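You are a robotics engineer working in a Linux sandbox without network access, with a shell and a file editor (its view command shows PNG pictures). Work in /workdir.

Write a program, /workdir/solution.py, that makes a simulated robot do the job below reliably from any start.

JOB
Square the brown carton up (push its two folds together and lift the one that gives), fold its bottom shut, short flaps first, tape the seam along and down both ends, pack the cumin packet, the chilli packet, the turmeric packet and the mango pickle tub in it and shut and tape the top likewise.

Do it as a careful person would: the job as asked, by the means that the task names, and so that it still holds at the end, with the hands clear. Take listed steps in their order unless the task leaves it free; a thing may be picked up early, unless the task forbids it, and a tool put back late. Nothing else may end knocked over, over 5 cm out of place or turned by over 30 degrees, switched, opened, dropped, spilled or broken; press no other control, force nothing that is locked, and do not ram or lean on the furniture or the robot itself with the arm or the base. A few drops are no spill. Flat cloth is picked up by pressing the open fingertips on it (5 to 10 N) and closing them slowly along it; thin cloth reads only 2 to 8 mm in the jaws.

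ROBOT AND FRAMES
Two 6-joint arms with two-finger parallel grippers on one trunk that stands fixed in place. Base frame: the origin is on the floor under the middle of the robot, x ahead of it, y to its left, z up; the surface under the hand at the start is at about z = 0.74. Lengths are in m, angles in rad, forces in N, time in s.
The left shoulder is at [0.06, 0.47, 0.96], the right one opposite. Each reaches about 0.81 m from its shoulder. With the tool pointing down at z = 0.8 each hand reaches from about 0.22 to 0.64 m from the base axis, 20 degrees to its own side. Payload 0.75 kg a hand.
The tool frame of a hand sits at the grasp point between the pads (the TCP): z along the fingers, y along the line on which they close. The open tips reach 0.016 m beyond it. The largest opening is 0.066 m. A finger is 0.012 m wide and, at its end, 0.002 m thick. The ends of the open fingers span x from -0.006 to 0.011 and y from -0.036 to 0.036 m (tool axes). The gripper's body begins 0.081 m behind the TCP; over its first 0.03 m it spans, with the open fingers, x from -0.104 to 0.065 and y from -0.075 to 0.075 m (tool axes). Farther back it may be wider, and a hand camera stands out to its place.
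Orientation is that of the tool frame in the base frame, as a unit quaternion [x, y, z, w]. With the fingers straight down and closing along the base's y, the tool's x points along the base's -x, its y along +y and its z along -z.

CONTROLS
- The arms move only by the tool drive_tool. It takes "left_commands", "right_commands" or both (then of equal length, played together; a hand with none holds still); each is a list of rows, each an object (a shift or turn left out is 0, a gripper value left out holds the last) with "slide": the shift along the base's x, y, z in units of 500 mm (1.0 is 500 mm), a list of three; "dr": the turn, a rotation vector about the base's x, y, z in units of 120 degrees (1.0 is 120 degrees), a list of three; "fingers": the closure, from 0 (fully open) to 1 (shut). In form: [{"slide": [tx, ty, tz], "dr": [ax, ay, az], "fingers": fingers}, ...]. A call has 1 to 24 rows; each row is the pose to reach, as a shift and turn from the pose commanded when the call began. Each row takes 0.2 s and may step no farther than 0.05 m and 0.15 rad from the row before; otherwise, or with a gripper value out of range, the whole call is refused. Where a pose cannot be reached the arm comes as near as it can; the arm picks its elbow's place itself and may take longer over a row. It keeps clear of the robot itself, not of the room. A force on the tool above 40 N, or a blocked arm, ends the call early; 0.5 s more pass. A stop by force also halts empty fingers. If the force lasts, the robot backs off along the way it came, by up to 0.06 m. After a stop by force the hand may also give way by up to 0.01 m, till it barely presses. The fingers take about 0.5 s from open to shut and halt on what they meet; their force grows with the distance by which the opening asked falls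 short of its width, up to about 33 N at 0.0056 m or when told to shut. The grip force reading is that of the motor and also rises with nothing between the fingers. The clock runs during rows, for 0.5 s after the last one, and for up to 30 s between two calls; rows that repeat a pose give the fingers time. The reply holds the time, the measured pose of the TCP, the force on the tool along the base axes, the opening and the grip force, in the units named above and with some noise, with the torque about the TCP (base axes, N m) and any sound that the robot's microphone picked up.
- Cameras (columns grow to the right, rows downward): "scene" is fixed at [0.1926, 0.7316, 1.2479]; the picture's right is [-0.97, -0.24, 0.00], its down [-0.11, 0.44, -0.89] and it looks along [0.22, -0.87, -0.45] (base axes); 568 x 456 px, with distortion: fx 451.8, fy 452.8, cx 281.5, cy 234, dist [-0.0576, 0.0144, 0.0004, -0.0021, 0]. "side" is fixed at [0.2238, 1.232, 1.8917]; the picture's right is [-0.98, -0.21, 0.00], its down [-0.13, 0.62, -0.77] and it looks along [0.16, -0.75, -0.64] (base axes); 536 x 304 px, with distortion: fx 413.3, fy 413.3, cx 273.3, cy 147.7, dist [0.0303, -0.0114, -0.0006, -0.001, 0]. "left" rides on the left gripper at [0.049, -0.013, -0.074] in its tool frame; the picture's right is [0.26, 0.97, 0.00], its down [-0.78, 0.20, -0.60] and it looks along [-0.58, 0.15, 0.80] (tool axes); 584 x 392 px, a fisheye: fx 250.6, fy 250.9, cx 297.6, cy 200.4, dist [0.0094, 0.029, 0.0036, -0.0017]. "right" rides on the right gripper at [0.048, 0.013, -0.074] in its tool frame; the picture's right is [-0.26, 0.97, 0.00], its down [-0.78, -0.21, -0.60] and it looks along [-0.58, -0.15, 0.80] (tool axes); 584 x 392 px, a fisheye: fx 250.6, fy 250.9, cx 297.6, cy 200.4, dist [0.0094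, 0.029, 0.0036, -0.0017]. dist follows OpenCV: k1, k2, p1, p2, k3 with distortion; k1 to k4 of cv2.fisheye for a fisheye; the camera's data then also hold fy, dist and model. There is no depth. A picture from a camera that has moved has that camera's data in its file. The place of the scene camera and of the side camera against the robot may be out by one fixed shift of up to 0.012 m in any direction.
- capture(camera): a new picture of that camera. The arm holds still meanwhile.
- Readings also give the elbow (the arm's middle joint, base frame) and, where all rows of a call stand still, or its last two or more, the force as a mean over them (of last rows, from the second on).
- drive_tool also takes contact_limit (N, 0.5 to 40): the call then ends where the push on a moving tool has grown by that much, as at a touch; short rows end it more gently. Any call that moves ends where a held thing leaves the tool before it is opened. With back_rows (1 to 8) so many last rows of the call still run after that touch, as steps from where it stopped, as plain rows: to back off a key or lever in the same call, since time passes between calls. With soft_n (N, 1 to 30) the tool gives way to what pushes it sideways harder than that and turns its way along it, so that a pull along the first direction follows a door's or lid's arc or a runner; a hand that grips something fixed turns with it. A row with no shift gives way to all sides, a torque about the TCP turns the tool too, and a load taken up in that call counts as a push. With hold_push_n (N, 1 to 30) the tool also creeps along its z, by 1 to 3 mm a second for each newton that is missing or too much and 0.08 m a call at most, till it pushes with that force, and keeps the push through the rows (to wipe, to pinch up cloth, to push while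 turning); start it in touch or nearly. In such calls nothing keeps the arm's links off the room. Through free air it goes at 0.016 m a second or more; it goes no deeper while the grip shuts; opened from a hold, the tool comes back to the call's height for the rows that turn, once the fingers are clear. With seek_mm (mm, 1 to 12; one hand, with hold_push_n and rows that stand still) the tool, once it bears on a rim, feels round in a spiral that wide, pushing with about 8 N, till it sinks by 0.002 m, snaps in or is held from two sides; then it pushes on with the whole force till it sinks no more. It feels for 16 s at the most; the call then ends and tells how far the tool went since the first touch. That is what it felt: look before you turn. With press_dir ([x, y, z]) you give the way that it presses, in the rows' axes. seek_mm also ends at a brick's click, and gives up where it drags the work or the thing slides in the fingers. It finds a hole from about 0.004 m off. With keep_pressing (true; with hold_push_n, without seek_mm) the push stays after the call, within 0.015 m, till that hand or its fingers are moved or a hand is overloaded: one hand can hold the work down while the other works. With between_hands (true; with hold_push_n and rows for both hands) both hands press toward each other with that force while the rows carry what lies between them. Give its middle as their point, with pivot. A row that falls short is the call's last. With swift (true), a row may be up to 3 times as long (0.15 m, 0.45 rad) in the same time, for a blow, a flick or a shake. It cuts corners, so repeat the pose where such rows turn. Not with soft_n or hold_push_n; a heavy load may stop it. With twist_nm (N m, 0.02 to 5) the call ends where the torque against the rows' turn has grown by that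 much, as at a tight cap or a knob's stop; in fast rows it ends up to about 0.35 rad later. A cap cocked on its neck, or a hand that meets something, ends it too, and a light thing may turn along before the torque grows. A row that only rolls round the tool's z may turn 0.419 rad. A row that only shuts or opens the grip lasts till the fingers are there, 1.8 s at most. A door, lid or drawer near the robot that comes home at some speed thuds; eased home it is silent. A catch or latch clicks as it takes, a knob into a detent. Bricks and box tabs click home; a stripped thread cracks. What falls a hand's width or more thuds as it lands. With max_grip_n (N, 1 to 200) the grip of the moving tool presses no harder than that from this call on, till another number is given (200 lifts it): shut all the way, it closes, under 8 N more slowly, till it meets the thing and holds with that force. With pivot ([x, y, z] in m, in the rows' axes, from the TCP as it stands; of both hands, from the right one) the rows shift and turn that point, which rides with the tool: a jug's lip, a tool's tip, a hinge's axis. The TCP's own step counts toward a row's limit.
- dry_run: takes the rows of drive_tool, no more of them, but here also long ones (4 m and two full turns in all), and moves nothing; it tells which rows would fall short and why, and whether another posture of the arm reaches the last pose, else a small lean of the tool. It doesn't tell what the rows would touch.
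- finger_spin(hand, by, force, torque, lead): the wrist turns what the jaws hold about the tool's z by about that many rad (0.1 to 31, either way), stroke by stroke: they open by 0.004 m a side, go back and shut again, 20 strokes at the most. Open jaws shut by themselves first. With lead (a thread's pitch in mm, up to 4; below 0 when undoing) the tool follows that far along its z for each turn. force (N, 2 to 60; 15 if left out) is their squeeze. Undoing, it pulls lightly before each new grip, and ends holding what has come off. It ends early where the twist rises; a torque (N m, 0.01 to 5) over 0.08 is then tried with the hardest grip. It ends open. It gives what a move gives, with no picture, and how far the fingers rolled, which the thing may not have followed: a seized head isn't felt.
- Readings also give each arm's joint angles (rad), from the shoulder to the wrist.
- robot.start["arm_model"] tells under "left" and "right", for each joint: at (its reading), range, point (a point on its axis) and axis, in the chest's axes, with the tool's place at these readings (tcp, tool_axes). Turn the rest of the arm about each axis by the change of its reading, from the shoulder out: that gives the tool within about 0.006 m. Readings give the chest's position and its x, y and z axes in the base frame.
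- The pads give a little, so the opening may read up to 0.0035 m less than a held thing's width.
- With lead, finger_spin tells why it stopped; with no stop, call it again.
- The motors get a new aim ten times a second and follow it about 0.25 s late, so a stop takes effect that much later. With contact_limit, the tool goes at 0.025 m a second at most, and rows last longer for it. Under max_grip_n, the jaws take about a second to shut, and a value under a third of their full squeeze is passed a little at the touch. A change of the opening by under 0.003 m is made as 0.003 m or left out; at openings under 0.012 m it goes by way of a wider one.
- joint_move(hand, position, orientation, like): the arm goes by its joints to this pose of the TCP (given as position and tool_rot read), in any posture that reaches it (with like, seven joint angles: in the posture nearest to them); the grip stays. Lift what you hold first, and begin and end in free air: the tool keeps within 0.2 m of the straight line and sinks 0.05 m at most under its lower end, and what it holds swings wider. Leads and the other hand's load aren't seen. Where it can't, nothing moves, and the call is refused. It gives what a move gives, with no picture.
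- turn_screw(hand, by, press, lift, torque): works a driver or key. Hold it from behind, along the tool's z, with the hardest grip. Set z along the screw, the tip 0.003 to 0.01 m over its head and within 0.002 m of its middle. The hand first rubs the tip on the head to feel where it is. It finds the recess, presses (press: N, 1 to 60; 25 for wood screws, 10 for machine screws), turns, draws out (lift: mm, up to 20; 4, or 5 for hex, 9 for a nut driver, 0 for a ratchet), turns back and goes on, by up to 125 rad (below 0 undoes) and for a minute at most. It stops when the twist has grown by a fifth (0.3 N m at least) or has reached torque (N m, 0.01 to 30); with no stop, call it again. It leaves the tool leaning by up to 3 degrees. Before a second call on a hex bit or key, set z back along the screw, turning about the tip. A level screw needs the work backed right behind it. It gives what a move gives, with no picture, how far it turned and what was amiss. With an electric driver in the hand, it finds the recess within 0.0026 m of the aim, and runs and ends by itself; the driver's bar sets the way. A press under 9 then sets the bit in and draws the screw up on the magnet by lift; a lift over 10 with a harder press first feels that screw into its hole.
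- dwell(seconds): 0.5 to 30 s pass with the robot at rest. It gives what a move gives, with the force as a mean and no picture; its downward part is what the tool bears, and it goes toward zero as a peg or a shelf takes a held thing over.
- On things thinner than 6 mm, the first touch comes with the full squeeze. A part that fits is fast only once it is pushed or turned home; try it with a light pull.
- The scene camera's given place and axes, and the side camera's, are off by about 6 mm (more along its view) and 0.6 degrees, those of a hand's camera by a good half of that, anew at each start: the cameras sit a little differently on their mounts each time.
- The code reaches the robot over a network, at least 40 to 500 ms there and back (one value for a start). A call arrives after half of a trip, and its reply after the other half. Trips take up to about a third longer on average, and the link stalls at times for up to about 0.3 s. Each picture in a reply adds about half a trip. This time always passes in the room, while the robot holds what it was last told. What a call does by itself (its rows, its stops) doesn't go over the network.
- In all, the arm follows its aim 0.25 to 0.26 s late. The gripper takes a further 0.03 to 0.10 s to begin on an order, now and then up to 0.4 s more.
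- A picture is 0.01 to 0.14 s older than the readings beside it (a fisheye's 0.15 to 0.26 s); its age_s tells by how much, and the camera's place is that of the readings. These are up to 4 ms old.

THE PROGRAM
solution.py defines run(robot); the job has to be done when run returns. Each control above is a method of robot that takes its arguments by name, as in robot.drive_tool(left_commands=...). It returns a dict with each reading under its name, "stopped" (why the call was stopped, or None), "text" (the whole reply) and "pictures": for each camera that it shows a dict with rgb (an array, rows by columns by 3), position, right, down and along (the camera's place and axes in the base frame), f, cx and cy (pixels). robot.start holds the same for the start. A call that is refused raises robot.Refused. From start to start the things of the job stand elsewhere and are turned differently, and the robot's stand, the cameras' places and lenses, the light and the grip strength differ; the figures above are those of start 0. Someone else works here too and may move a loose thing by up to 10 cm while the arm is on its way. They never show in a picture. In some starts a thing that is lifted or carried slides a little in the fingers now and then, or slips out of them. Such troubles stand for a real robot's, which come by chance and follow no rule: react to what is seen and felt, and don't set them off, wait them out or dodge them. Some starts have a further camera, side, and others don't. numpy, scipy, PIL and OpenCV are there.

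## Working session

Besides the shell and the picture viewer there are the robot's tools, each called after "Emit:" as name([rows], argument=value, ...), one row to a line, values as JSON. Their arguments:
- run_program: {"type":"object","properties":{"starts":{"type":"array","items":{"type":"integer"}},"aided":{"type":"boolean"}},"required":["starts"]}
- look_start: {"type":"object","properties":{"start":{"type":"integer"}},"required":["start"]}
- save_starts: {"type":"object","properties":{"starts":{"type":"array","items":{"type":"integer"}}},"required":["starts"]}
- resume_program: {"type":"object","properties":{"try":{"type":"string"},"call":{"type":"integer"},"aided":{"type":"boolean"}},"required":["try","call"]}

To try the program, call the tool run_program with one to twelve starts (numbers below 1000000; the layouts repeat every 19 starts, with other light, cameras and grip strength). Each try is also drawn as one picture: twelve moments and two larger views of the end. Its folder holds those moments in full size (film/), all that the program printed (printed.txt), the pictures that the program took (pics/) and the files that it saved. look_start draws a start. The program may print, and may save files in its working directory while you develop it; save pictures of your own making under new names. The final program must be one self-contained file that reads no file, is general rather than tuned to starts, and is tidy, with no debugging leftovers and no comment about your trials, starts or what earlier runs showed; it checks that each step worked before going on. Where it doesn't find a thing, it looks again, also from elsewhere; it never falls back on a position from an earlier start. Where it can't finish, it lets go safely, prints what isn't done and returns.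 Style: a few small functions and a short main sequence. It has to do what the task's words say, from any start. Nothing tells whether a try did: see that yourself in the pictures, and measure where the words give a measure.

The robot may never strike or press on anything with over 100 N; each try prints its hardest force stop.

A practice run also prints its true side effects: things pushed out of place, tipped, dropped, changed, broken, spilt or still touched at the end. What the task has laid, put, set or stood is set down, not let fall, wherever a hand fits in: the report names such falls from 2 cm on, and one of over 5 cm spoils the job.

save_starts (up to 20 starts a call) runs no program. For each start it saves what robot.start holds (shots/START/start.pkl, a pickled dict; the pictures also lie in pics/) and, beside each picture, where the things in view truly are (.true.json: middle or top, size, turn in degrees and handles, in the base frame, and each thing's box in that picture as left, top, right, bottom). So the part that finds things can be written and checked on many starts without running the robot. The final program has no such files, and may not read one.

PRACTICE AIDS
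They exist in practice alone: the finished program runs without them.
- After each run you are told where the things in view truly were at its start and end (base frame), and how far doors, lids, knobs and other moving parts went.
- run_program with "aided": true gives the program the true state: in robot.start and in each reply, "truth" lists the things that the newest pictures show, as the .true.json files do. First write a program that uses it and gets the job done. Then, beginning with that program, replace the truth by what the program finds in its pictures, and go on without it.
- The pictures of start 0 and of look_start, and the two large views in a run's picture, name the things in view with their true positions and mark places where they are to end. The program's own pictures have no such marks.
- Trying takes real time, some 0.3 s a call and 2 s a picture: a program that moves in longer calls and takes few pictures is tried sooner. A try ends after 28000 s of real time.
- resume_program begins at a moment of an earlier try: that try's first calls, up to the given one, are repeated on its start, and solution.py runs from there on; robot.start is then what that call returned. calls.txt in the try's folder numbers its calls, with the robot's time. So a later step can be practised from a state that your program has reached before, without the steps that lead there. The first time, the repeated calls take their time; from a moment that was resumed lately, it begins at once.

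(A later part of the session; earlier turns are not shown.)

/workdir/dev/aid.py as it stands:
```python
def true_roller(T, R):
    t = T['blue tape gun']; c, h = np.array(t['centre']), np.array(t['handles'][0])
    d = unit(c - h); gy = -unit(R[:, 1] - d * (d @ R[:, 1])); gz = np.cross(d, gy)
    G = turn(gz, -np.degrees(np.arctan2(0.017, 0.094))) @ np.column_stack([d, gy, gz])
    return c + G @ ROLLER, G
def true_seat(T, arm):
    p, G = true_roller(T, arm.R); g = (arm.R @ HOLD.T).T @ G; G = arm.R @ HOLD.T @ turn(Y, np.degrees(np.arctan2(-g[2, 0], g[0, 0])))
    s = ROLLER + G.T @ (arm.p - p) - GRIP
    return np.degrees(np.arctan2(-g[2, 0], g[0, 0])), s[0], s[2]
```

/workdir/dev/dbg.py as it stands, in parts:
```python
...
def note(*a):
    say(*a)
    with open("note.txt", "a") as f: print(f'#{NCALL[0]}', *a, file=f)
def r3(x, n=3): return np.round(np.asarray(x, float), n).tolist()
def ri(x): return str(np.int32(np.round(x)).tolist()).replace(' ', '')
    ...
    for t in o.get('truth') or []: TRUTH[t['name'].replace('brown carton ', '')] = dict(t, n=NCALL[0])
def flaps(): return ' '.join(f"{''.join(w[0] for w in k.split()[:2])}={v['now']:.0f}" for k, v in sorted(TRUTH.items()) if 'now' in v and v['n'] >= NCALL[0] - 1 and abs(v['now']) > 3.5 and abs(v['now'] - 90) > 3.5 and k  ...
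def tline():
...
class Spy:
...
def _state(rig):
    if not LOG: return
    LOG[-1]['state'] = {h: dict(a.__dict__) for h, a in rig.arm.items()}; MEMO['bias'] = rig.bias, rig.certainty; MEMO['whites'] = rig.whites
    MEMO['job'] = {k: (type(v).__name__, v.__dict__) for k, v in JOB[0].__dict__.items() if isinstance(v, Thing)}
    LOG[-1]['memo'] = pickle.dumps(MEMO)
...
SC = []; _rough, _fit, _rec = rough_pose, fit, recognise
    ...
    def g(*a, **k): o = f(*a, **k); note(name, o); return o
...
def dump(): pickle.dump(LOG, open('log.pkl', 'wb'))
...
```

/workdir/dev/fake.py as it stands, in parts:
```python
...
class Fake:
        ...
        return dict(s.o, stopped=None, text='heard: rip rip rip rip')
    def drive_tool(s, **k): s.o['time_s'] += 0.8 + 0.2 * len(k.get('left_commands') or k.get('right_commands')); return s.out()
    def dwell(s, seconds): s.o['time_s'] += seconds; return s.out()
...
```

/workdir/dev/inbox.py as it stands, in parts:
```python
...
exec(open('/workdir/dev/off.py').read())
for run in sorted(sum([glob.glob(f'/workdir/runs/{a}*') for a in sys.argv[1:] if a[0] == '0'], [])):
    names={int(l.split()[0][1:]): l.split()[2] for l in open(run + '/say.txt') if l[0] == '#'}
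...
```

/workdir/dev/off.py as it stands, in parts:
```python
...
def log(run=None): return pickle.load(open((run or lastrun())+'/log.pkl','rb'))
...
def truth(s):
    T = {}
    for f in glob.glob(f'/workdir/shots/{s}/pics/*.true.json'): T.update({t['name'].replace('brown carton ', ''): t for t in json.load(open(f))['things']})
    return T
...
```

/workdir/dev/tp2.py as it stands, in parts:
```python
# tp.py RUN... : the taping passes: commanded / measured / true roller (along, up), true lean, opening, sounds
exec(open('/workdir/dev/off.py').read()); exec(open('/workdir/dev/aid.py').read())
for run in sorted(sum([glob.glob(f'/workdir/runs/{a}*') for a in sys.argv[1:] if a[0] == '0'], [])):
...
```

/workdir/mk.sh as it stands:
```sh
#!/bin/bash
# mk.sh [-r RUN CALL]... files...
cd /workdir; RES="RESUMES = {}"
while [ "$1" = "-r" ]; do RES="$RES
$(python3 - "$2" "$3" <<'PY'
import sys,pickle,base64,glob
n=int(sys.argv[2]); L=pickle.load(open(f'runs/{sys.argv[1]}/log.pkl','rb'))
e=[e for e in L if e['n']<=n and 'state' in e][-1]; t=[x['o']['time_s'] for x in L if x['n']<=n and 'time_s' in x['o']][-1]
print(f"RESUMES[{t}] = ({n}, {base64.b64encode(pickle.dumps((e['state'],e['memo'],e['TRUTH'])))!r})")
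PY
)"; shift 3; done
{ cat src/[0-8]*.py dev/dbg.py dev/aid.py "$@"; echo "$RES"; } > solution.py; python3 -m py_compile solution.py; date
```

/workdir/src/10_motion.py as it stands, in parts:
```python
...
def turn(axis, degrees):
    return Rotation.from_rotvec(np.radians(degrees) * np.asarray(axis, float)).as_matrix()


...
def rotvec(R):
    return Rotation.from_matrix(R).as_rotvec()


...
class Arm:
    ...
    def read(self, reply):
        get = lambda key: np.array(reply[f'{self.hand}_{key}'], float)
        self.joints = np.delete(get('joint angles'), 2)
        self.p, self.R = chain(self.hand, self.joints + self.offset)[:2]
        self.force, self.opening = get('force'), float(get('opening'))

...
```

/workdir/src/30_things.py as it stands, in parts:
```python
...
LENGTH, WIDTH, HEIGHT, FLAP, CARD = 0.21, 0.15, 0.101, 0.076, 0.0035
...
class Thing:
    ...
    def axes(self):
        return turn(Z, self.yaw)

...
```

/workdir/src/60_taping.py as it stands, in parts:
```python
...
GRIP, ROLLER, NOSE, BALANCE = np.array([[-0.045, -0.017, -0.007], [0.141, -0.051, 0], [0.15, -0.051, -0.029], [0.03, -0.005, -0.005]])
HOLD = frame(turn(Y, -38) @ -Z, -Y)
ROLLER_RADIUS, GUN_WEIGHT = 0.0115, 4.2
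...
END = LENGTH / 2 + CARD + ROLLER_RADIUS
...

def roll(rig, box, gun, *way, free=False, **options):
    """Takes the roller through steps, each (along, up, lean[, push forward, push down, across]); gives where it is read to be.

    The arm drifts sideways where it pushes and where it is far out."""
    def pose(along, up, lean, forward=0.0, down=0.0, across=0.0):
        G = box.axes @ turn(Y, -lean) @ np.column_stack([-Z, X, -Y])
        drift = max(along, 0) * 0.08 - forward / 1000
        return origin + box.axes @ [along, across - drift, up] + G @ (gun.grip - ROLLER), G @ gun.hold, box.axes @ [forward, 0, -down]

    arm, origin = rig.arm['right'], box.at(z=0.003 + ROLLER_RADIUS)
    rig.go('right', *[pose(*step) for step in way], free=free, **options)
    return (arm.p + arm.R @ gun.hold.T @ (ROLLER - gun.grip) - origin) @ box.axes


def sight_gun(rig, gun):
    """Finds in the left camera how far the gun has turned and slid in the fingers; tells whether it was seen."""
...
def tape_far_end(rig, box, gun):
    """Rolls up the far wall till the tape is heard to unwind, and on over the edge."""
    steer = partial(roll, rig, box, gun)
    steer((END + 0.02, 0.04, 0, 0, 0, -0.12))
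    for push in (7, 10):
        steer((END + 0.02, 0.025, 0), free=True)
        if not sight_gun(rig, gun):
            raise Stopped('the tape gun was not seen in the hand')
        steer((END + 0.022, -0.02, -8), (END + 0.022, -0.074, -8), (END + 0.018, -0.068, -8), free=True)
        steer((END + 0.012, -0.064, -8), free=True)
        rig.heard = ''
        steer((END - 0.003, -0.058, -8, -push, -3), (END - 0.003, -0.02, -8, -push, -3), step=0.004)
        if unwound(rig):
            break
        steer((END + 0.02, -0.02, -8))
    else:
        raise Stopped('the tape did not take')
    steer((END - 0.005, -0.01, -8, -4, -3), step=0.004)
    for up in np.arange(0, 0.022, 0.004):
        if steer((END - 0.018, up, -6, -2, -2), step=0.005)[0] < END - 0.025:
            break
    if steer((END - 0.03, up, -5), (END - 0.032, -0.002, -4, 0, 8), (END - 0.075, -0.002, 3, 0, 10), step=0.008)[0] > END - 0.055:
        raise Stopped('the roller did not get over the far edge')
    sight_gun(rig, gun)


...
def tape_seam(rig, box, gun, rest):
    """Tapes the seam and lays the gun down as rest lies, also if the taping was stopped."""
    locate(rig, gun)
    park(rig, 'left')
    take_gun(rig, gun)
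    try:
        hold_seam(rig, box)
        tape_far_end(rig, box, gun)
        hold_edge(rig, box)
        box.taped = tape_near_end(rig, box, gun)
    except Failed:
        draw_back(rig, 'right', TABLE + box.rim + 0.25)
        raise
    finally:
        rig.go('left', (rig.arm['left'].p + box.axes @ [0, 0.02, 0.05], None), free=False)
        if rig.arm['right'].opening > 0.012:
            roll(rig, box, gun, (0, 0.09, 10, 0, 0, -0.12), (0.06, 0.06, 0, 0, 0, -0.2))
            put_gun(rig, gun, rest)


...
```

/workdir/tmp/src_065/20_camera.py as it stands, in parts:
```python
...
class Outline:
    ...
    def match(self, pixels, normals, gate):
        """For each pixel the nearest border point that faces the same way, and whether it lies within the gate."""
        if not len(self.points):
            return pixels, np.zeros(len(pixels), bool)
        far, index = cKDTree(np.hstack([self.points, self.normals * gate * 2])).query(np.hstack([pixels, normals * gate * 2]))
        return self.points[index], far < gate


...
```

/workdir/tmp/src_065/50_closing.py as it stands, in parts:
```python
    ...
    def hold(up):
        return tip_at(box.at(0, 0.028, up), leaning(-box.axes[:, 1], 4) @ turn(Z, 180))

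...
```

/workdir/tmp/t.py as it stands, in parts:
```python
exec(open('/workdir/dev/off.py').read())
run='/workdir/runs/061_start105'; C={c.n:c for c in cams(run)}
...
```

```bash
cd /workdir; cut -c1-150 runs/067_start228/say.txt | sed 's/ trial / /; s/C\[.*\] 161 90//' | awk '/VARIANT|SIGHT/{print; n=0; next} {n++; if (n>=3 && n<=7) print}' | tail -50; python3 dev/tp2.py 067 | tr ' ' '\n' | tail -22 | paste - - 
```

```text
VARIANT -8 7 -3
#160 331s R[487,-61,1053] e[-12,9,11] 1d F[20,8,-3] o23    
#161 333s R[487,-61,1065] e[-14,10,10] 2d F[4,-2,-12] o23    
#162 334s R[487,-61,1077] e[-15,12,7] 2d F[4,-1,-11] o23    
#163 336s R[487,-61,1089] e[-15,11,8] 2d F[8,1,-9] o24    
#164 337s R[510,-64,1091] e[0,-6,8] 1d F[-14,-10,-9] o22    
VARIANT -15 7 -3
#169 344s R[508,-68,1047] e[-10,12,6] 1d F[21,10,-3] o23    
#170 346s R[508,-68,1059] e[-13,14,3] 1d F[5,-1,-12] o24    rip 
trial  rip 
#171 347s R[508,-68,1071] e[-13,15,5] 1d F[5,-1,-11] o24    
#172 349s R[508,-68,1083] e[-14,15,5] 2d F[3,-3,-12] o24    rip 
VARIANT -22 7 -3
#177 356s R[545,-76,1033] e[1,2,0] 0d F[21,10,-3] o22    
#178 358s R[529,-76,1039] e[-11,9,9] 1d F[24,10,-2] o23    
#179 359s R[529,-76,1051] e[-13,10,11] 1d F[0,-4,-12] o24    rip 
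trial  rip 
#180 361s R[529,-76,1063] e[-14,11,12] 2d F[-4,-6,-11] o24    
VARIANT -8 3.5 -3
#187 371s R[489,-58,1062] e[-3,1,6] 1d F[20,11,-2] o22    
#188 373s R[489,-58,1074] e[-5,1,8] 1d F[2,-2,-12] o22    
#189 374s R[489,-58,1086] e[-5,2,8] 1d F[-2,-5,-11] o22    
#190 376s R[489,-58,1098] e[-6,3,10] 1d F[-11,-12,-12] o22    
#191 377s R[512,-64,1100] e[-1,-1,6] 1d F[-17,-12,-12] o22    
VARIANT -15 11 -3
#196 384s R[509,-72,1054] e[-15,20,10] 2d F[24,11,-1] o24    
#197 386s R[509,-72,1066] e[-20,23,7] 3d F[2,-5,-11] o24    
#198 387s R[509,-72,1078] e[-22,23,14] 3d F[-12,-14,-11] o24    
#199 389s R[509,-72,1090] e[-22,23,16] 3d F[-14,-15,-13] o24    
#200 390s R[533,-71,1092] e[4,-4,15] 2d F[-21,-13,-14] o22    
VARIANT -8 14 -3
#205 398s R[486,-67,1063] e[-25,26,6] 3d F[22,11,0] o25    
#206 400s R[486,-67,1075] e[-29,26,5] 3d F[13,3,-8] o26    
#207 401s R[486,-67,1087] e[-30,27,7] 4d F[0,-7,-11] o26    
#208 402s R[486,-67,1099] e[-31,28,10] 4d F[-9,-14,-12] o26    
#209 404s R[512,-63,1101] e[1,-2,4] 1d F[-18,-12,-13] o22    
VARIANT -22 12 -3
#213 410s R[546,-75,1037] e[-1,3,2] 0d F[26,13,0] o22    
#214 412s R[529,-80,1043] e[-23,22,5] 3d F[26,11,-2] o25    
#215 414s R[529,-80,1055] e[-26,23,7] 3d F[-6,-8,-11] o26    
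#216 415s R[529,-80,1067] e[-27,24,9] 3d F[-14,-15,-12] o26    
#217 417s R[529,-80,1079] e[-27,24,10] 3d F[-15,-14,-13] o26    
#177(15,-57)m(15,-56,-10)t(13,-65,5)l-23c3o1.8	#178(0,-51)m(-13,-41,-13)t(1,-61,6)l-16c3o3.3
#179(0,-39)m(-16,-27,-14)t(-1,-48,6)l-16c3o3.7r	#180(0,-27)m(-18,-14,-14)t(0,-35,6)l-16c3o3.7
#181(0,-15)m(-18,-3,-13)t(1,-25,4)l-15c3o3.7	#182(23,-13)m(25,-5,-15)t(25,-18,1)l-22c3o1.8
#185(20,-57)m(23,-53,-22)t(24,-66,12)l-8c3o1.8	#186(14,-53)m(11,-59,-23)t(12,-72,11)l-9c3o1.8
#187(-1,-47)m(-3,-42,-22)t(1,-55,10)l-7c3o1.8	#188(-1,-35)m(-6,-27,-23)t(1,-42,7)l-6c3o2.2
#189(-1,-23)m(-6,-16,-22)t(1,-31,9)l-6c3o2.2	#190(-1,-11)m(-6,-2,-21)t(-1,-17,7)l-6c3o2.2
#191(22,-9)m(21,-3,-22)t(24,-18,7)l-8c3o1.8	#194(21,-56)m(23,-60,-31)t(22,-75,16)l-15c3o1.8
#195(15,-52)m(13,-58,-27)t(11,-73,13)l-15c3o1.8	#200(23,-8)m(30,5,-24)t(30,-15,7)l-14c3o1.8
#203(20,-55)m(26,-54,-25)t(27,-73,9)l-7c3o1.8	#204(14,-51)m(11,-57,-27)t(13,-76,10)l-8c3o1.8
#209(22,-7)m(23,-3,-27)t(31,-28,8)l-6c3o1.8	#212(23,-56)m(29,-62,-32)t(28,-88,13)l-20c3o1.8SNAP
#213(17,-52)m(16,-51,-23)t(17,-78,5)l-20c3o1.8	#218(25,-8)m(23,-3,-25)t(26,-33,32)l-20c3o1.1
```

```bash
cd /workdir; cat dev/aid.py | cut -c1-220; python3 - <<'E'
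import pickle
L=pickle.load(open('/workdir/runs/067_start228/log.pkl','rb'))
print(L[20]['TRUTH']['blue tape gun'])
E
```

```text
def true_roller(T, R):
    t = T['blue tape gun']; c, h = np.array(t['centre']), np.array(t['handles'][0])
    d = unit(c - h); gy = -unit(R[:, 1] - d * (d @ R[:, 1])); gz = np.cross(d, gy)
    G = turn(gz, -np.degrees(np.arctan2(0.017, 0.094))) @ np.column_stack([d, gy, gz])
    return c + G @ ROLLER, G
def true_seat(T, arm):
    p, G = true_roller(T, arm.R); g = (arm.R @ HOLD.T).T @ G; G = arm.R @ HOLD.T @ turn(Y, np.degrees(np.arctan2(-g[2, 0], g[0, 0])))
    s = ROLLER + G.T @ (arm.p - p) - GRIP
    return np.degrees(np.arctan2(-g[2, 0], g[0, 0])), s[0], s[2]
{'name': 'blue tape gun', 'centre': [0.551, -0.091, 0.965], 'size': [0.307, 0.125, 0.058], 'yaw': 158.0, 'tilt': 91, 'foot_top_z': [0.799, 1.131], 'handles': [[0.569, -0.098, 1.058]], 'n': 176}
```

```bash
cd /workdir; cat > dev/tp3.py <<'E'
exec(open('/workdir/dev/off.py').read()); exec(open('/workdir/dev/aid.py').read())
for run in sorted(sum([glob.glob(f'/workdir/runs/{a}*') for a in sys.argv[1:] if a[0] == '0'], [])):
    pend = ''
    for e in log(run):
        pend += e['o'].get('text', '').partition('heard:')[2].split('\n')[0].replace('rip', 'r').replace('snap', 'SNAP').replace(',', '').replace(' ', '')
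        if 'state' not in e: continue
        snd, pend = pend, ''
        if 'right_commands' not in e['kw']: continue
        a = e['state']['right']
        if a['weight'] < 3: continue
        box = object.__new__(Carton); box.__dict__.update(pickle.loads(e['memo'])['job']['box'][1]); E = LENGTH / 2 + CARD + ROLLER_RADIUS
        push = box.axes.T @ a['aim'][2]; T = e['TRUTH']
        if push[0] > -1 or T['blue tape gun']['n'] < e['n']: continue
        f, b = T['brown carton'], T['back wall']; cc = (np.array(f['centre']) + b['centre']) / 2
        p, G = true_roller(T, a['R']); l = turn(Z, f['yaw']).T @ (p - cc); g = box.axes.T @ G; t = T['blue tape gun']
        print(run[-12:].replace('_start', '_'), e['n'], f"push {-push[0]:.0f} t({(abs(l[0]) - E) * 1000:.0f},{(l[2] - HEIGHT / 2 - 0.014) * 1000:.0f},{l[1] * 1000:.0f}) lean {np.degrees(np.arctan2(g[0, 0], -g[2, 0])):.0f} droop {np.degrees(np.arcsin(g[1,0])):.0f} twist {np.degrees(np.arcsin(g[0,2])):.0f} yaw {(t['yaw'] - f['yaw'] + 90) % 180 - 90:.0f} tilt {t['tilt']} o{a['opening'] * 1000 - 20:.1f}", snd)
E
python3 dev/tp3.py 067 | cut -c9-; python3 dev/tp3.py 066 | grep -E "push (7|10)"
```

```text
160 push 7 t(2,-55,7) lean -3 droop 2 twist 1 yaw -33 tilt 92 o2.9 
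161 push 7 t(1,-46,7) lean -2 droop 2 twist 1 yaw -42 tilt 92 o3.3 
162 push 7 t(1,-35,6) lean -2 droop 2 twist 2 yaw -44 tilt 92 o3.3 
163 push 7 t(1,-22,4) lean -2 droop 3 twist 1 yaw -51 tilt 93 o3.7 
169 push 7 t(1,-62,3) lean -10 droop 2 twist 1 yaw -10 tilt 92 o3.3 
170 push 7 t(0,-55,4) lean -9 droop 2 twist 1 yaw -10 tilt 92 o3.7 r
171 push 7 t(-1,-40,2) lean -9 droop 2 twist 1 yaw -10 tilt 92 o3.7 
172 push 7 t(1,-30,3) lean -8 droop 2 twist 1 yaw -11 tilt 92 o3.7 r
178 push 7 t(1,-61,6) lean -16 droop 3 twist -0 yaw -10 tilt 93 o3.3 
179 push 7 t(-1,-48,6) lean -16 droop 3 twist 0 yaw -11 tilt 93 o3.7 r
180 push 7 t(0,-35,6) lean -16 droop 3 twist 0 yaw -11 tilt 93 o3.7 
181 push 7 t(1,-25,4) lean -15 droop 3 twist 0 yaw -11 tilt 93 o3.7 
187 push 4 t(1,-55,10) lean -7 droop 2 twist -0 yaw -15 tilt 92 o1.8 
188 push 4 t(1,-42,7) lean -6 droop 3 twist 0 yaw -22 tilt 93 o2.2 
189 push 4 t(1,-31,9) lean -6 droop 2 twist 0 yaw -24 tilt 93 o2.2 
190 push 4 t(-1,-17,7) lean -6 droop 3 twist 0 yaw -27 tilt 93 o2.2 
196 push 11 t(1,-59,2) lean -8 droop 2 twist 2 yaw -13 tilt 92 o4.1 
197 push 11 t(2,-54,6) lean -6 droop 1 twist 2 yaw 3 tilt 91 o4.4 
198 push 11 t(1,-34,7) lean -6 droop 1 twist 3 yaw 0 tilt 91 o4.4 
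199 push 11 t(2,-21,5) lean -6 droop 2 twist 2 yaw 0 tilt 91 o4.4 
205 push 14 t(-1,-65,11) lean 1 droop 1 twist 3 yaw -40 tilt 89 o5.2 
206 push 14 t(2,-56,16) lean 3 droop -1 twist 3 yaw -53 tilt 86 o5.9 
207 push 14 t(1,-41,16) lean 3 droop -1 twist 3 yaw -48 tilt 86 o5.9 
208 push 14 t(1,-29,16) lean 3 droop -1 twist 3 yaw -47 tilt 86 o5.9 
214 push 12 t(2,-81,14) lean -12 droop 1 twist 2 yaw 6 tilt 92 o5.2 
215 push 12 t(-0,-67,18) lean -12 droop -1 twist 3 yaw 16 tilt 90 o5.9 
216 push 12 t(1,-54,20) lean -11 droop -1 twist 3 yaw 16 tilt 90 o5.9 
217 push 12 t(1,-42,20) lean -11 droop -1 twist 3 yaw 17 tilt 90 o5.9 
066_228 159 push 7 t(1,-29,8) lean -2 droop 2 twist 1 yaw -33 tilt 91 o3.7 
066_228 165 push 10 t(1,-24,8) lean 0 droop 1 twist 3 yaw -83 tilt 90 o4.4 r
066_228 211 push 7 t(1,-19,-3) lean -2 droop 3 twist 1 yaw -57 tilt 93 o3.3 r
066_228 257 push 7 t(-0,-21,0) lean -2 droop 3 twist 1 yaw -50 tilt 93 o3.3 
066_228 263 push 10 t(0,-30,13) lean -1 droop -0 twist 3 yaw 81 tilt 88 o4.1 
066_228 300 push 7 t(1,-23,2) lean -2 droop 2 twist 1 yaw -36 tilt 92 o3.7 r
066_230 156 push 7 t(-1,-19,11) lean -5 droop 1 twist 1 yaw -12 tilt 91 o2.3 rr
066_230 554 push 7 t(0,-20,2) lean -4 droop 1 twist 1 yaw -8 tilt 91 o2.3 rr
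066_231 164 push 7 t(1,-23,7) lean -2 droop 1 twist 1 yaw -23 tilt 91 o3.5 r
066_231 211 push 7 t(2,-20,0) lean -1 droop 1 twist 1 yaw -35 tilt 91 o3.5 rr
066_231 262 push 7 t(1,-19,-1) lean -2 droop 1 twist 1 yaw -24 tilt 91 o3.5 r
066_231 588 push 7 t(2,-17,-4) lean -2 droop 1 twist 1 yaw -33 tilt 92 o3.2 r
066_231 639 push 7 t(1,-16,-1) lean -2 droop 1 twist 1 yaw -27 tilt 91 o3.5 rr
066_232 156 push 7 t(-1,-17,9) lean -4 droop 1 twist 0 yaw -18 tilt 91 o2.4 rrr
066_232 430 push 7 t(-1,-19,-2) lean -4 droop 2 twist 0 yaw -29 tilt 92 o2.4 rr
066_234 155 push 7 t(1,-20,6) lean -3 droop 2 twist 1 yaw -27 tilt 92 o2.5 rrr
066_234 429 push 7 t(-1,-19,3) lean -4 droop 2 twist 1 yaw -17 tilt 92 o2.2 rr
066_236 159 push 7 t(-1,-17,7) lean -5 droop 2 twist 1 yaw -26 tilt 92 o2.2 rr
066_236 443 push 7 t(1,-18,-2) lean -4 droop 4 twist 1 yaw -39 tilt 94 o2.6 rr
066_238 157 push 7 t(0,-21,3) lean -3 droop 2 twist 0 yaw -23 tilt 91 o2.4 rr
066_238 431 push 7 t(2,-19,-3) lean -3 droop 2 twist 0 yaw -33 tilt 92 o2.4 rr
066_240 158 push 7 t(1,-20,4) lean -3 droop 2 twist 1 yaw -29 tilt 92 o2.6 r
066_240 464 push 7 t(0,-19,-3) lean -3 droop 2 twist 1 yaw -36 tilt 92 o3.0 r
066_240 511 push 7 t(1,-20,-1) lean -3 droop 2 twist 1 yaw -22 tilt 91 o3.0 rr
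066_240 558 push 7 t(-1,-20,1) lean -2 droop 2 twist 1 yaw -35 tilt 92 o3.0 rr
066_241 162 push 7 t(1,-25,3) lean -2 droop 1 twist 1 yaw -4 tilt 90 o3.0 
066_241 168 push 10 t(1,-22,12) lean -0 droop 1 twist 2 yaw -34 tilt 90 o4.0 r
066_241 215 push 7 t(-0,-23,-0) lean -2 droop 1 twist 1 yaw -28 tilt 91 o3.2 r
066_241 262 push 7 t(0,-23,-4) lean -2 droop 3 twist 0 yaw -46 tilt 92 o3.2 r
066_241 309 push 7 t(2,-24,5) lean -1 droop -4 twist 2 yaw 72 tilt 86 o3.2 
066_244 157 push 7 t(3,-23,-1) lean -4 droop 2 twist 0 yaw -25 tilt 92 o2.2 rr
066_244 486 push 7 t(-0,-22,-9) lean -5 droop 3 twist -0 yaw -28 tilt 93 o2.2 rr
066_245 158 push 7 t(-2,-19,9) lean -3 droop 1 twist 1 yaw -33 tilt 91 o3.4 rr
066_245 209 push 7 t(0,-20,5) lean -2 droop 1 twist 1 yaw -25 tilt 91 o3.4 r
066_245 559 push 7 t(-0,-22,2) lean -2 droop 2 twist 1 yaw -45 tilt 92 o3.4 r
066_245 623 push 7 t(-1,-17,-2) lean -1 droop 2 twist 1 yaw -56 tilt 92 o3.4 rr
066_246 178 push 7 t(1,-22,6) lean -2 droop 2 twist 0 yaw -41 tilt 92 o3.0 
066_246 184 push 10 t(-0,-20,10) lean -0 droop 1 twist 2 yaw -58 tilt 90 o3.9 rr
066_246 463 push 7 t(1,-20,-1) lean -2 droop 3 twist 1 yaw -55 tilt 93 o3.5 rr
```

```bash
cd /workdir; python3 - <<'E'
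import re
p='src/60_taping.py'; s=open(p).read()
s=s.replace("""def roll(rig, box, gun, *way, free=False, **options):""","""def roll(rig, box, gun, *way, free=False, twist=0, **options):""")
s=s.replace("G = box.axes @ turn(Y, -lean) @ np.column_stack([-Z, X, -Y])","G = box.axes @ turn(Z, twist) @ turn(Y, -lean) @ np.column_stack([-Z, X, -Y])")
open(p,'w').write(s)
E
cat > dev/f1.py <<'E'
def trial(job):
    rig, box, gun = job.rig, job.box, job.gun
    for lean, push, twist in ((-8, 7, -4), (-8, 7, 4), (-12, 7, -4), (-12, 5, -3), (-12, 7, -8), (-12, 7, 0), (-12, 10, -7), (-12, 4, -2)):
        roll(rig, box, gun, (END + 0.02, 0.025, 0), free=True); sight_gun(rig, gun)
        steer = partial(roll, rig, box, gun, twist=twist)
        note('VARIANT', lean, push, twist)
        steer((END + 0.022, -0.02, lean), (END + 0.022, -0.074, lean), (END + 0.018, -0.068, lean), free=True)
        steer((END + 0.012, -0.064, lean), free=True)
        for up in (-0.058, -0.046, -0.034, -0.022): steer((END - 0.003, up, lean, -push, -3), step=0.004)
        steer((END + 0.02, -0.02, lean))
        dump()
E
./mk.sh -r 066_start228 155 dev/f1.py
```

```text
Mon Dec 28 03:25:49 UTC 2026
```

Emit:
resume_program(try="066_start228", call=155, aided=true)

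```text
start 228: the program ran to its end; ended at 429 s after 72 calls; force stops 0; side effects: parcel back bottom is still touched; parcel front bottom is still touched; parcel gun is still touched; picture: runs/068_start228/film.png
truly, at the start (base frame, m): brown carton middle [0.335, 0.06, 0.742], turned -80.0 degrees; cumin packet middle [0.507, 0.165, 0.758], turned 101.0 degrees; brown carton inside top [0.292, 0.052, 0.818], turned -80.0 degrees; chilli packet middle [0.576, 0.049, 0.758], turned -79.0 degrees; turmeric packet middle [0.563, -0.057, 0.758], turned -89.0 degrees; mango pickle tub middle [0.591, -0.137, 0.774], turned -7.0 degrees; brown carton left top flap middle [0.414, 0.104, 0.748], turned to 0.0 degrees (shut 90.0, open 0.0); brown carton left wall middle [0.33, 0.09, 0.748], turned to 2.0 degrees (shut 90.0, open 0.0); brown carton front top flap middle [0.423, 0.075, 0.742], turned to 0.0 degrees (shut 90.0, open 0.0); brown carton left bottom flap middle [0.247, 0.075, 0.748], turned to 0.0 degrees (shut 90.0, open 0.0); brown carton front bottom flap middle [0.248, 0.045, 0.742], turned to 0.0 degrees (shut 90.0, open 0.0); brown carton back bottom flap middle [0.274, -0.103, 0.751], turned to 0.0 degrees (shut 90.0, open 0.0); brown carton back top flap middle [0.449, -0.072, 0.751], turned to 0.0 degrees (shut 90.0, open 0.0); brown carton back wall middle [0.361, -0.088, 0.751], turned to 178.0 degrees (shut 90.0, open 0.0); brown carton right bottom flap middle [0.283, -0.132, 0.744], turned to -0.0 degrees (shut 90.0, open 0.0); brown carton right wall middle [0.367, -0.118, 0.744], turned to 2.0 degrees (shut 90.0, open 0.0)
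truly, at the end (base frame, m): brown carton middle [0.352, 0.077, 0.866], turned 161.0 degrees; cumin packet middle [0.518, 0.164, 0.758], turned 102.0 degrees; brown carton inside top [0.327, 0.004, 0.911], turned 161.0 degrees; chilli packet middle [0.576, 0.049, 0.758], turned -79.0 degrees; turmeric packet middle [0.563, -0.057, 0.758], turned -89.0 degrees; mango pickle tub middle [0.591, -0.137, 0.774], turned -7.0 degrees; brown carton right bottom flap middle [0.26, 0.026, 0.913], turned to 90.0 degrees (shut 90.0, open 0.0); brown carton right wall middle [0.224, 0.04, 0.866], turned to 88.7 degrees (shut 90.0, open 0.0); blue tape gun middle [0.532, -0.085, 1.034], turned 148.0 degrees; brown carton back bottom flap middle [0.311, -0.031, 0.917], turned to 90.3 degrees (shut 90.0, open 0.0); brown carton front bottom flap middle [0.339, 0.041, 0.917], turned to 90.3 degrees (shut 90.0, open 0.0); brown carton back wall middle [0.299, -0.067, 0.866], turned to 91.3 degrees (shut 90.0, open 0.0); brown carton left bottom flap middle [0.391, -0.017, 0.913], turned to 90.0 degrees (shut 90.0, open 0.0); brown carton right top flap middle [0.224, 0.04, 0.781], turned to 0.0 degrees (shut 90.0, open 0.0); brown carton back top flap middle [0.299, -0.067, 0.778], turned to 0.7 degrees (shut 90.0, open 0.0); brown carton front top flap middle [0.352, 0.076, 0.778], turned to 0.7 degrees (shut 90.0, open 0.0)
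truly, parts that move: brown carton left top flap turns from 90 (shut) to 0 (open) degrees: 0 at the start, 0 to 0 on the way, 0 at the end; brown carton left wall turns from 90 (shut) to 0 (open) degrees: 2 at the start, 2 to 88.7 on the way, 88.7 at the end; brown carton front top flap turns from 90 (shut) to 0 (open) degrees: 0 at the start, 0 to 0.8 on the way, 0.7 at the end; brown carton left bottom flap turns from 90 (shut) to 0 (open) degrees: 0 at the start, 0 to 90 on the way, 90 at the end; brown carton front bottom flap turns from 90 (shut) to 0 (open) degrees: 0 at the start, 0 to 90.3 on the way, 90.3 at the end; brown carton back bottom flap turns from 90 (shut) to 0 (open) degrees: 0 at the start, 0 to 90.3 on the way, 90.3 at the end; brown carton back top flap turns from 90 (shut) to 0 (open) degrees: 0 at the start, 0 to 1.4 on the way, 0.7 at the end; brown carton back wall turns from 90 (shut) to 0 (open) degrees: 178 at the start, 91.3 to 178 on the way, 91.3 at the end
```

```bash
cd /workdir; grep VARIANT runs/068_start228/note.txt | tr '\n' ' '; echo; python3 dev/tp3.py 068 | cut -c9- | sed 's/yaw.*tilt [0-9]*//'
```

```text
#157 VARIANT -8 7 -4 #166 VARIANT -8 7 4 #175 VARIANT -12 7 -4 #184 VARIANT -12 5 -3 #193 VARIANT -12 7 -8 #202 VARIANT -12 7 0 #211 VARIANT -12 10 -7 #220 VARIANT -12 4 -2 
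160 push 7 t(1,-58,5) lean -2 droop 3 twist -3  o3.3 
161 push 7 t(-0,-50,7) lean -2 droop 3 twist -3  o3.7 r
162 push 7 t(0,-38,4) lean -2 droop 4 twist -3  o3.7 
163 push 7 t(1,-26,3) lean -1 droop 4 twist -3  o3.7 
169 push 7 t(2,-60,4) lean -3 droop 2 twist 5  o3.3 
170 push 7 t(0,-50,5) lean -3 droop 2 twist 5  o3.7 
171 push 7 t(2,-38,6) lean -2 droop 1 twist 5  o3.7 
172 push 7 t(1,-27,7) lean -2 droop 1 twist 5  o3.7 
178 push 7 t(0,-57,6) lean -7 droop 4 twist -4  o2.9 
179 push 7 t(1,-48,4) lean -6 droop 4 twist -4  o3.7 
180 push 7 t(1,-34,5) lean -6 droop 4 twist -3  o3.7 
181 push 7 t(0,-25,4) lean -6 droop 4 twist -3  o3.7 
187 push 5 t(1,-57,7) lean -8 droop 2 twist -3  o2.6 
188 push 5 t(0,-46,6) lean -8 droop 3 twist -3  o2.9 
189 push 5 t(1,-33,4) lean -7 droop 3 twist -3  o2.9 
190 push 5 t(-0,-16,4) lean -7 droop 3 twist -2  o2.9 
196 push 7 t(1,-62,5) lean -8 droop 5 twist -8  o2.9 
197 push 7 t(1,-52,1) lean -7 droop 6 twist -8  o3.3 
198 push 7 t(1,-39,-1) lean -6 droop 7 twist -8  o3.3 
199 push 7 t(1,-26,-1) lean -6 droop 7 twist -7  o3.3 
205 push 7 t(-1,-58,6) lean -9 droop 2 twist 1  o2.6 
206 push 7 t(0,-52,7) lean -7 droop 2 twist 0  o3.3 
207 push 7 t(1,-35,7) lean -7 droop 2 twist 1  o3.3 
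208 push 7 t(2,-20,7) lean -6 droop 3 twist 1  o3.3 
214 push 10 t(1,-66,10) lean -5 droop 3 twist -5  o3.7 
215 push 10 t(1,-52,13) lean -5 droop 2 twist -5  o3.7 
216 push 10 t(-0,-38,11) lean -5 droop 3 twist -5  o3.7 
217 push 10 t(-0,-27,11) lean -5 droop 3 twist -5  o3.7 
223 push 4 t(1,-62,7) lean -10 droop 3 twist -2  o1.8 
224 push 4 t(1,-47,6) lean -9 droop 3 twist -2  o2.2 
225 push 4 t(0,-34,6) lean -9 droop 3 twist -2  o2.2 
226 push 4 t(1,-23,5) lean -9 droop 3 twist -2  o2.2 
```

```bash
cd /workdir; python3 - <<'E'
import re
name=''
for line in open('/workdir/tmp/tp_6566.txt'):
    if line.startswith('0'): name=line.strip()[:3]+'_'+line.strip()[-3:]; continue
    if not name.startswith('066'): continue
    out=[]; on=False
    for it in line.split():
        m=re.match(r'#(\d+)\((-?\d+),(-?\d+)\)m\((.*?)\)(?:t\((.*?)\)l(-?\d+)c(-?\d+))?o(-?[\d.]+)(.*)',it)
        if not m: continue
        n,c0,c1,mm,t,l,c,o,snd=m.groups()
        if l is not None and int(l)>45: on=True
        if on and l and (int(l)>45 or snd): out.append(f"({t})l{l}o{o}{snd.replace('SNAP','S')}")
    if out: print(name[4:], line[:4], ' '.join(out[1:]))
E
for s in 231 245; do grep -A1 -E "ends_are" runs/066_start$s/note.txt | grep -v "^--" | paste - -; done
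```

```text
228 #155 (0,-17,2)l61o1.8 (2,-40,9)l59o3.7 (3,-73,11)l59o3.7 (49,-62,18)l32o4.1S
228 #207 (4,-16,1)l60o1.8 (2,-46,5)l58o3.3 (3,-75,4)l58o3.7 (52,-59,9)l31o3.7S
228 #296 (4,-19,6)l61o1.8 (2,-35,4)l61o2.9 (3,-70,13)l61o3.3 (50,-59,13)l32o3.7S
230 #152 (4,-22,0)l62o1.7 (2,-28,-5)l65o2.0r (0,-62,-6)l66o2.0rr (36,-56,-2)l38o2.3S
230 #550 (1,-18,-1)l62o1.7 (2,-32,-8)l64o2.0r (1,-62,-11)l65o2.0rr (38,-62,-2)l36o2.3SrS
231 #160 (9,-22,3)l61o1.8 (0,-24,-4)l65o2.1 (2,-69,3)l63o3.0 (61,40,-4)l25o3.5S
231 #207 (9,-20,-1)l61o1.8 (1,-28,-7)l64o2.1 (0,-62,-8)l65o2.4 (60,43,-5)l26o3.0S
231 #258 (6,-14,-6)l62o1.8 (1,-31,-4)l64o2.4r (1,-61,-2)l64o2.7 (44,-56,1)l36o3.0S
231 #584 (7,-13,1)l62o1.8 (2,-34,-4)l63o2.7 (2,-60,-2)l63o2.7 (48,-55,4)l34o3.2S
231 #635 (10,-14,4)l61o1.8 (-0,-27,-1)l65o2.1r (1,-59,-2)l64o2.7 (49,-58,8)l33o3.8S
232 #152 (5,-19,-2)l62o1.8 (0,-28,-5)l65o1.8r (0,-58,-7)l66o2.0rr (39,-54,-1)l37o2.0S
232 #426 (3,-16,5)l62o1.8 (1,-28,1)l65o2.0r (1,-62,1)l65o2.2rr (38,-55,6)l37o2.2SrS
234 #151 (7,-14,-1)l61o1.7 (1,-25,-4)l65o2.0r (1,-55,-8)l65o2.0r (37,-49,-2)l37o2.0S
234 #425 (2,-9,-3)l61o1.7 (1,-28,-5)l64o2.0r (1,-54,-6)l65o2.0rr (38,-54,1)l36o2.2SrSrSrSr
236 #155 (3,-16,-4)l62o1.8 (-0,-22,-4)l66o1.8r (-0,-55,-8)l66o1.8rr (36,-49,-1)l38o2.2S
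236 #439 (5,-14,2)l61o1.8 (0,-24,-0)l65o1.8r (1,-54,-6)l66o2.2r (33,-52,-2)l38o2.2S
238 #153 (4,-19,-3)l61o1.9 (1,-28,-6)l64o1.9r (1,-62,-9)l65o2.1rr (38,-55,-7)l36o2.4S
238 #427 (-1,-12,-3)l63o1.9 (2,-26,-8)l64o2.1r (1,-55,-9)l65o2.4rr (41,-56,-1)l35o2.7SrSrSrS
240 #154 (1,-18,3)l61o1.8 (1,-31,-2)l63o2.2r (1,-66,-0)l62o3.0r (43,-59,1)l33o3.4S
240 #460 (2,-12,-1)l61o1.8 (1,-30,-4)l63o2.2r (2,-63,6)l62o3.0r (41,-57,-1)l34o3.0SrS
240 #507 (3,-13,3)l61o1.8 (1,-31,-1)l63o2.2r (2,-65,4)l62o3.0rSr (44,-57,8)l33o3.4S
240 #554 (4,-14,3)l61o1.8 (1,-29,-3)l64o2.2 (3,-61,3)l62o2.6rr (45,-58,2)l34o3.0SrS
241 #158 (4,-18,-1)l62o2.0 (1,-30,-3)l64o2.2 (-0,-64,-4)l64o3.0r (45,-60,1)l33o3.5S
241 #211 (3,-18,-2)l62o2.0 (1,-32,-6)l65o2.2 (3,-67,1)l63o3.0r (47,-61,8)l33o3.8S
241 #258 (2,-23,-4)l61o2.0 (0,-31,-6)l64o2.2r (2,-68,-2)l64o3.0r (44,-61,-5)l34o3.5S
244 #153 (-0,-16,-1)l62o1.8 (0,-31,-5)l64o2.1r (0,-60,-7)l65o2.1rr (34,-54,1)l36o2.2S
244 #482 (1,-18,-0)l62o1.8 (1,-28,-4)l65o1.9r (2,-59,-4)l64o2.1rr (36,-57,6)l36o2.2SrS
245 #154 (12,-22,1)l61o1.8 (0,-33,-3)l65o2.4 (1,-65,-2)l65o2.4 (56,43,-1)l28o2.8S
245 #205 (10,-19,-3)l62o1.8 (1,-31,-4)l65o2.4r (0,-62,-4)l66o2.4 (43,-56,-1)l36o2.8S
245 #555 (7,-20,2)l62o1.8 (1,-32,3)l65o2.1 (1,-70,-1)l63o3.1 (48,-64,7)l34o3.8SrS
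245 #619 (9,-17,6)l62o1.8 (1,-30,6)l65o2.4 (1,-60,9)l65o2.8 (46,-60,16)l35o3.4S
246 #174 (4,-17,4)l62o1.9 (1,-28,-3)l65o2.1 (1,-61,-3)l65o2.3rr (43,-56,-2)l35o3.0S
246 #459 (5,-15,1)l61o1.9 (1,-27,-0)l65o2.3r (3,-59,9)l64o2.8rr (39,-51,-8)l36o3.0SrS
#241 ends_are_taped False	#241   contrast [-0.08, -0.11]
#293 ends_are_taped True	#293   contrast [1.11, -0.1, 0.54, 0.49]
#618 ends_are_taped False	#618   contrast [-0.09, -0.09]
#670 ends_are_taped True	#670   contrast [0.76, -0.09, 0.34, 0.33]
#188 ends_are_taped False	#188   contrast [-0.1, -0.12]
#240 ends_are_taped True	#240   contrast [1.02, -0.08, 0.57, 0.53]
#653 ends_are_taped False	#653   contrast [-0.04, -0.02]
```

```bash
cd /workdir; sed -n 215,345p src/10_motion.py; python3 - <<'E'
import pickle,glob,numpy as np
for r in sorted(glob.glob('/workdir/runs/06[56]_*')):
    L=pickle.load(open(r+'/log.pkl','rb'))
    g=[e['o']['right_gripper_force'] for e in L if 'state' in e and e['state']['right']['weight']>3 and 'right_gripper_force' in e['o']]
    print(r[-12:].replace('_start','_'), np.round(np.percentile(g,[10,50,90]),1) if g else '', end='; ')
E
```

```text
    def learn(self):
        """Takes what a move through free air fell short into the next commands."""
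        if np.linalg.norm(self.aim[0] - self.p) > 0.022:
            raise Stopped(f'something was in the way of the {self.hand} hand')
        self.shift = np.clip(self.shift + self.aim[0] - self.p, -0.03, 0.03)
        self.twist = rotmat(np.clip(rotvec(self.aim[1] @ self.R.T @ self.twist), -0.12, 0.12))
        q = joints_for(self.hand, self.aim[0] + self.shift, self.twist @ self.aim[1], self.q)
        self.q = self.q if q is None else q


class Rig:
    """Both arms and the cameras."""

    def __init__(self, robot):
        self.robot, self.reply, self.heard = robot, robot.start, ''
        self.arm = {hand: Arm(hand, robot.start) for hand in HANDS}
        self.whites = {hand: [] for hand in HANDS}
        self.bias, self.certainty = np.zeros(len(BIAS_SPREAD)), np.diag(BIAS_SPREAD ** -2.0)

    def calibrate(self, bias, certainty):
        self.bias, self.certainty = bias, certainty
        for hand, arm in self.arm.items():
            arm.correct(bias[BIAS[hand]][6:])

    def take(self, reply):
        self.reply = reply
        for arm in self.arm.values():
            arm.read(reply)

    def send(self, poses, fingers, options):
        rows = {}
        for hand, path in poses.items():
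            p0, R0 = self.arm[hand].sent
            rows[f'{hand}_commands'] = [dict(slide=((p - p0) / 0.5).tolist(), dr=(rotvec(R @ R0.T) / np.radians(120)).tolist())
                                        for p, R in path]
            if hand in fingers:
                closures = np.atleast_1d(fingers[hand])
                self.arm[hand].shut = closures[-1] == 1
                for row, closure in zip(rows[f'{hand}_commands'], np.linspace(closures[0], closures[-1], len(path))):
                    row['fingers'] = float(closure)
        self.take(self.robot.drive_tool(**rows, **options))
        self.heard += self.reply['text'].partition('heard:')[2].split('\n')[0]
        for hand, path in poses.items():
            self.arm[hand].sent = path[-1]

    def follow(self, paths, fingers={}, free=True, **options):
        """Plays equally long lists of close poses; free tells that they end in free air."""
        poses = {hand: [] for hand in paths}
        for k in range(len(next(iter(paths.values())))):
            count = max(self.arm[hand].rows_to(*path[k][:2]) for hand, path in paths.items())
            for hand, path in paths.items():
                poses[hand] += [self.arm[hand].command(*pose) for pose in between(self.arm[hand].aim, path[k], count)]
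        poses = subdivide(poses, {hand: self.arm[hand].sent for hand in poses})
        for k in range(0, len(next(iter(poses.values()))), 24):
            self.send({hand: path[k:k + 24] for hand, path in poses.items()}, fingers, options)
            if self.reply['stopped']:
                for hand in poses:
                    self.arm[hand].rest()
                raise Stopped(self.reply['stopped'])
        for hand in paths if free else ():
            self.arm[hand].learn()

    def move(self, left=None, right=None, fingers={}, step=0.035, spin=0.11, **options):
        """Straight moves through poses (position, axes[, push]); None keeps the last; two hands go in step."""
        ways = {hand: way for hand, way in zip(HANDS, (left, right)) if way}
        last = {hand: self.arm[hand].aim for hand in ways}
        paths = {hand: [] for hand in ways}
        for k in range(max(map(len, ways.values()))):
            goal = {hand: [old if new is None else np.asarray(new, float)
                           for old, new in zip(last[hand], (*way[min(k, len(way) - 1)], np.zeros(3)))]
                    for hand, way in ways.items()}
            count = max(steps_between(last[hand], goal[hand], step, spin) for hand in ways)
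            for hand in ways:
                paths[hand] += between(last[hand], goal[hand], count)
            last = goal
        self.follow(paths, fingers, **options)

    def travel(self, left=None, right=None, fingers={}, **options):
        """Like move, but the wrist's joints turn evenly: for changes of posture in free air."""
        ways = {hand: way for hand, way in zip(HANDS, (left, right)) if way}
        last = {hand: self.arm[hand].q for hand in ways}
        paths = {hand: [] for hand in ways}
        for k in range(max(map(len, ways.values()))):
            goal = {hand: self.arm[hand].posture(*way[min(k, len(way) - 1)][:2], last[hand][4]) for hand, way in ways.items()}
            count = max(1, *(int(np.ceil((np.abs(goal[hand] - last[hand]) / JOINT_STEP).max())) for hand in ways))
            for hand in ways:
                paths[hand] += [self.arm[hand].pose_at(q) for q in straightened(hand, last[hand], goal[hand], count)]
            last = goal
        self.follow(paths, fingers, **options)

    def go(self, hand, *way, fingers=None, **options):
        self.move(**{hand: way or [(None, None)]}, fingers={} if fingers is None else {hand: fingers}, **options)

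    def look(self, hand):
        return Camera(self.robot.capture(camera=hand)['pictures'][hand], hand, self.arm[hand].joints, self.bias, self.whites[hand])


def steps_between(a, b, step, spin):
    far = max(np.linalg.norm(b[0] - a[0]) / step, np.linalg.norm(rotvec(b[1] @ a[1].T)) / spin,
              *(np.linalg.norm(new - old) / 5 for old, new in zip(a[2:], b[2:])))
    return max(1, int(np.ceil(far - 1e-6)))


def between(a, b, count):
    v = rotvec(b[1] @ a[1].T)
    return [(a[0] + (b[0] - a[0]) * t, rotmat(v * t) @ a[1], *(old + (new - old) * t for old, new in zip(a[2:], b[2:])))
            for t in np.arange(1, count + 1) / count]


def subdivide(paths, last):
    """Splits the rows that are longer than the controller takes."""
    out = {hand: [] for hand in paths}
    for k in range(len(next(iter(paths.values())))):
        count = max(steps_between(last[hand], path[k], 0.049, 0.147) for hand, path in paths.items())
        for hand, path in paths.items():
            out[hand] += between(last[hand], path[k], count)
        last = {hand: path[k] for hand, path in paths.items()}
    return out


def leaning(toward, degrees):
    """Tool axes with the fingers pointing down and so many degrees toward a level direction, the hand camera behind."""
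    side = np.cross(Z, toward)
    return turn(side, -degrees) @ frame(-Z, side)


def tip_at(point, R):
    """The pose with the middle of the fingertips at a point."""
    return np.asarray(point) - R @ [0.0025, 0, 0.016], R


065_229 [25.6 26.1 26.4]; 065_231 ; 065_232 [32.6 32.9 33.3]; 065_233 [32.7 33.  33.3]; 065_234 [32.9 33.  33.4]; 065_235 [32.7 33.1 33.3]; 065_237 [31.6 32.  32.3]; 065_239 [23.6 24.  24.3]; 065_240 [24.6 25.  25.4]; 065_242 [29.7 30.  30.3]; 065_243 [32.6 32.9 33.4]; 065_244 ; 066_228 [21.7 22.  22.4]; 066_230 [32.7 33.  33.3]; 066_231 [20.6 21.  21.4]; 066_232 [32.6 33.  33.4]; 066_234 [32.6 32.9 33.3]; 066_236 [32.7 33.1 33.4]; 066_238 [28.6 29.  29.3]; 066_240 [24.7 25.1 25.4]; 066_241 [22.7 23.  23.4]; 066_244 [32.6 33.  33.3]; 066_245 [19.7 20.  20.4]; 066_246 [23.5 23.9 24.3]; 
```

```bash
cd /workdir; python3 - <<'E'
p='src/60_taping.py'; s=open(p).read()
s=s.replace("free=False, twist=0, **options):","free=False, **options):").replace("box.axes @ turn(Z, twist) @ turn(Y, -lean)","box.axes @ turn(Y, -lean)")
s=s.replace("def pose(along, up, lean, forward=0.0, down=0.0, across=0.0):","def pose(along, up, lean, forward=0.0, down=0.0, wind=0.0, across=0.0):")
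s=s.replace("G @ (gun.grip - ROLLER), G @ gun.hold, box.axes @ [forward, 0, -down]","G @ (gun.grip - ROLLER), G @ gun.hold @ turn(Z, wind), box.axes @ [forward, 0, -down]")
s=s.replace("steer((END + 0.02, 0.04, 0, 0, 0, -0.12))","steer((END + 0.02, 0.04, 0, 0, 0, 0, -0.12))").replace("(0, 0.09, 10, 0, 0, -0.12), (0.06, 0.06, 0, 0, 0, -0.2)","(0, 0.09, 10, 0, 0, 0, -0.12), (0.06, 0.06, 0, 0, 0, 0, -0.2)")
open(p,'w').write(s)
E
cat > dev/f1.py <<'E'
_sight = sight_gun
def sight_gun(rig, gun):
    SC.clear(); ok = _sight(rig, gun); _state(rig); t = ''
    if TRUTH.get('blue tape gun', {}).get('n', -1) >= NCALL[0] - 1:
        d, a, b = true_seat(TRUTH, rig.arm['right']); t = f"true {ri([d, a * 1000, b * 1000])}"
    note('SIGHT', r3(max(SC), 2), 'seen', ri([np.degrees(rotvec(HOLD @ gun.hold.T)[1]), *(gun.grip - GRIP)[::2] * 1000]), t)
    return ok
def trial(job):
    rig, box, gun = job.rig, job.box, job.gun
    steer = partial(roll, rig, box, gun)
    for lean, p0, p1, w0, w1, step in VARS:
        steer((END + 0.02, 0.025, 0), free=True); sight_gun(rig, gun)
        steer((END + 0.022, -0.02, lean), (END + 0.022, -0.074, lean), (END + 0.018, -0.068, lean), free=True)
        steer((END + 0.012, -0.064, lean), free=True)
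        rig.heard = ''
        steer((END - 0.003, -0.06, lean, -p0, -3, w0), (END - 0.003, -0.02, lean, -p1, -3, w1), step=step)
        got, o = rig.heard, rig.arm['right'].opening
        steer((END + 0.02, -0.02, lean)); up = None
        for up in (0.0, 0.015, 0.03, 0.045, 0.06, 0.09):
            steer((END + 0.02, up, lean))
            if 'snap' in rig.heard or not got: break
        note('VARIANT', lean, p0, p1, w0, w1, step, '|', got, f'o{o * 1000 - 20:.1f}', '|', rig.heard[len(got):], up)
        dump()
VARS = [(-8, 3, 5, 0, 14, 0.005), (-8, 7, 7, 0, 0, 0.004), (-8, 5, 5, 10, 10, 0.005), (-12, 3, 12, 0, 0, 0.005), (-8, 7, 7, 0, 0, 0.012), (-8, 4, 6, 0, 14, 0.01), (-8, 6, 6, 0, 7, 0.008), (-8, 6, 6, 16, 16, 0.005)]
E
./mk.sh -r 066_start228 155 dev/f1.py
```

```text
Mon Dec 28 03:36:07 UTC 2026
```

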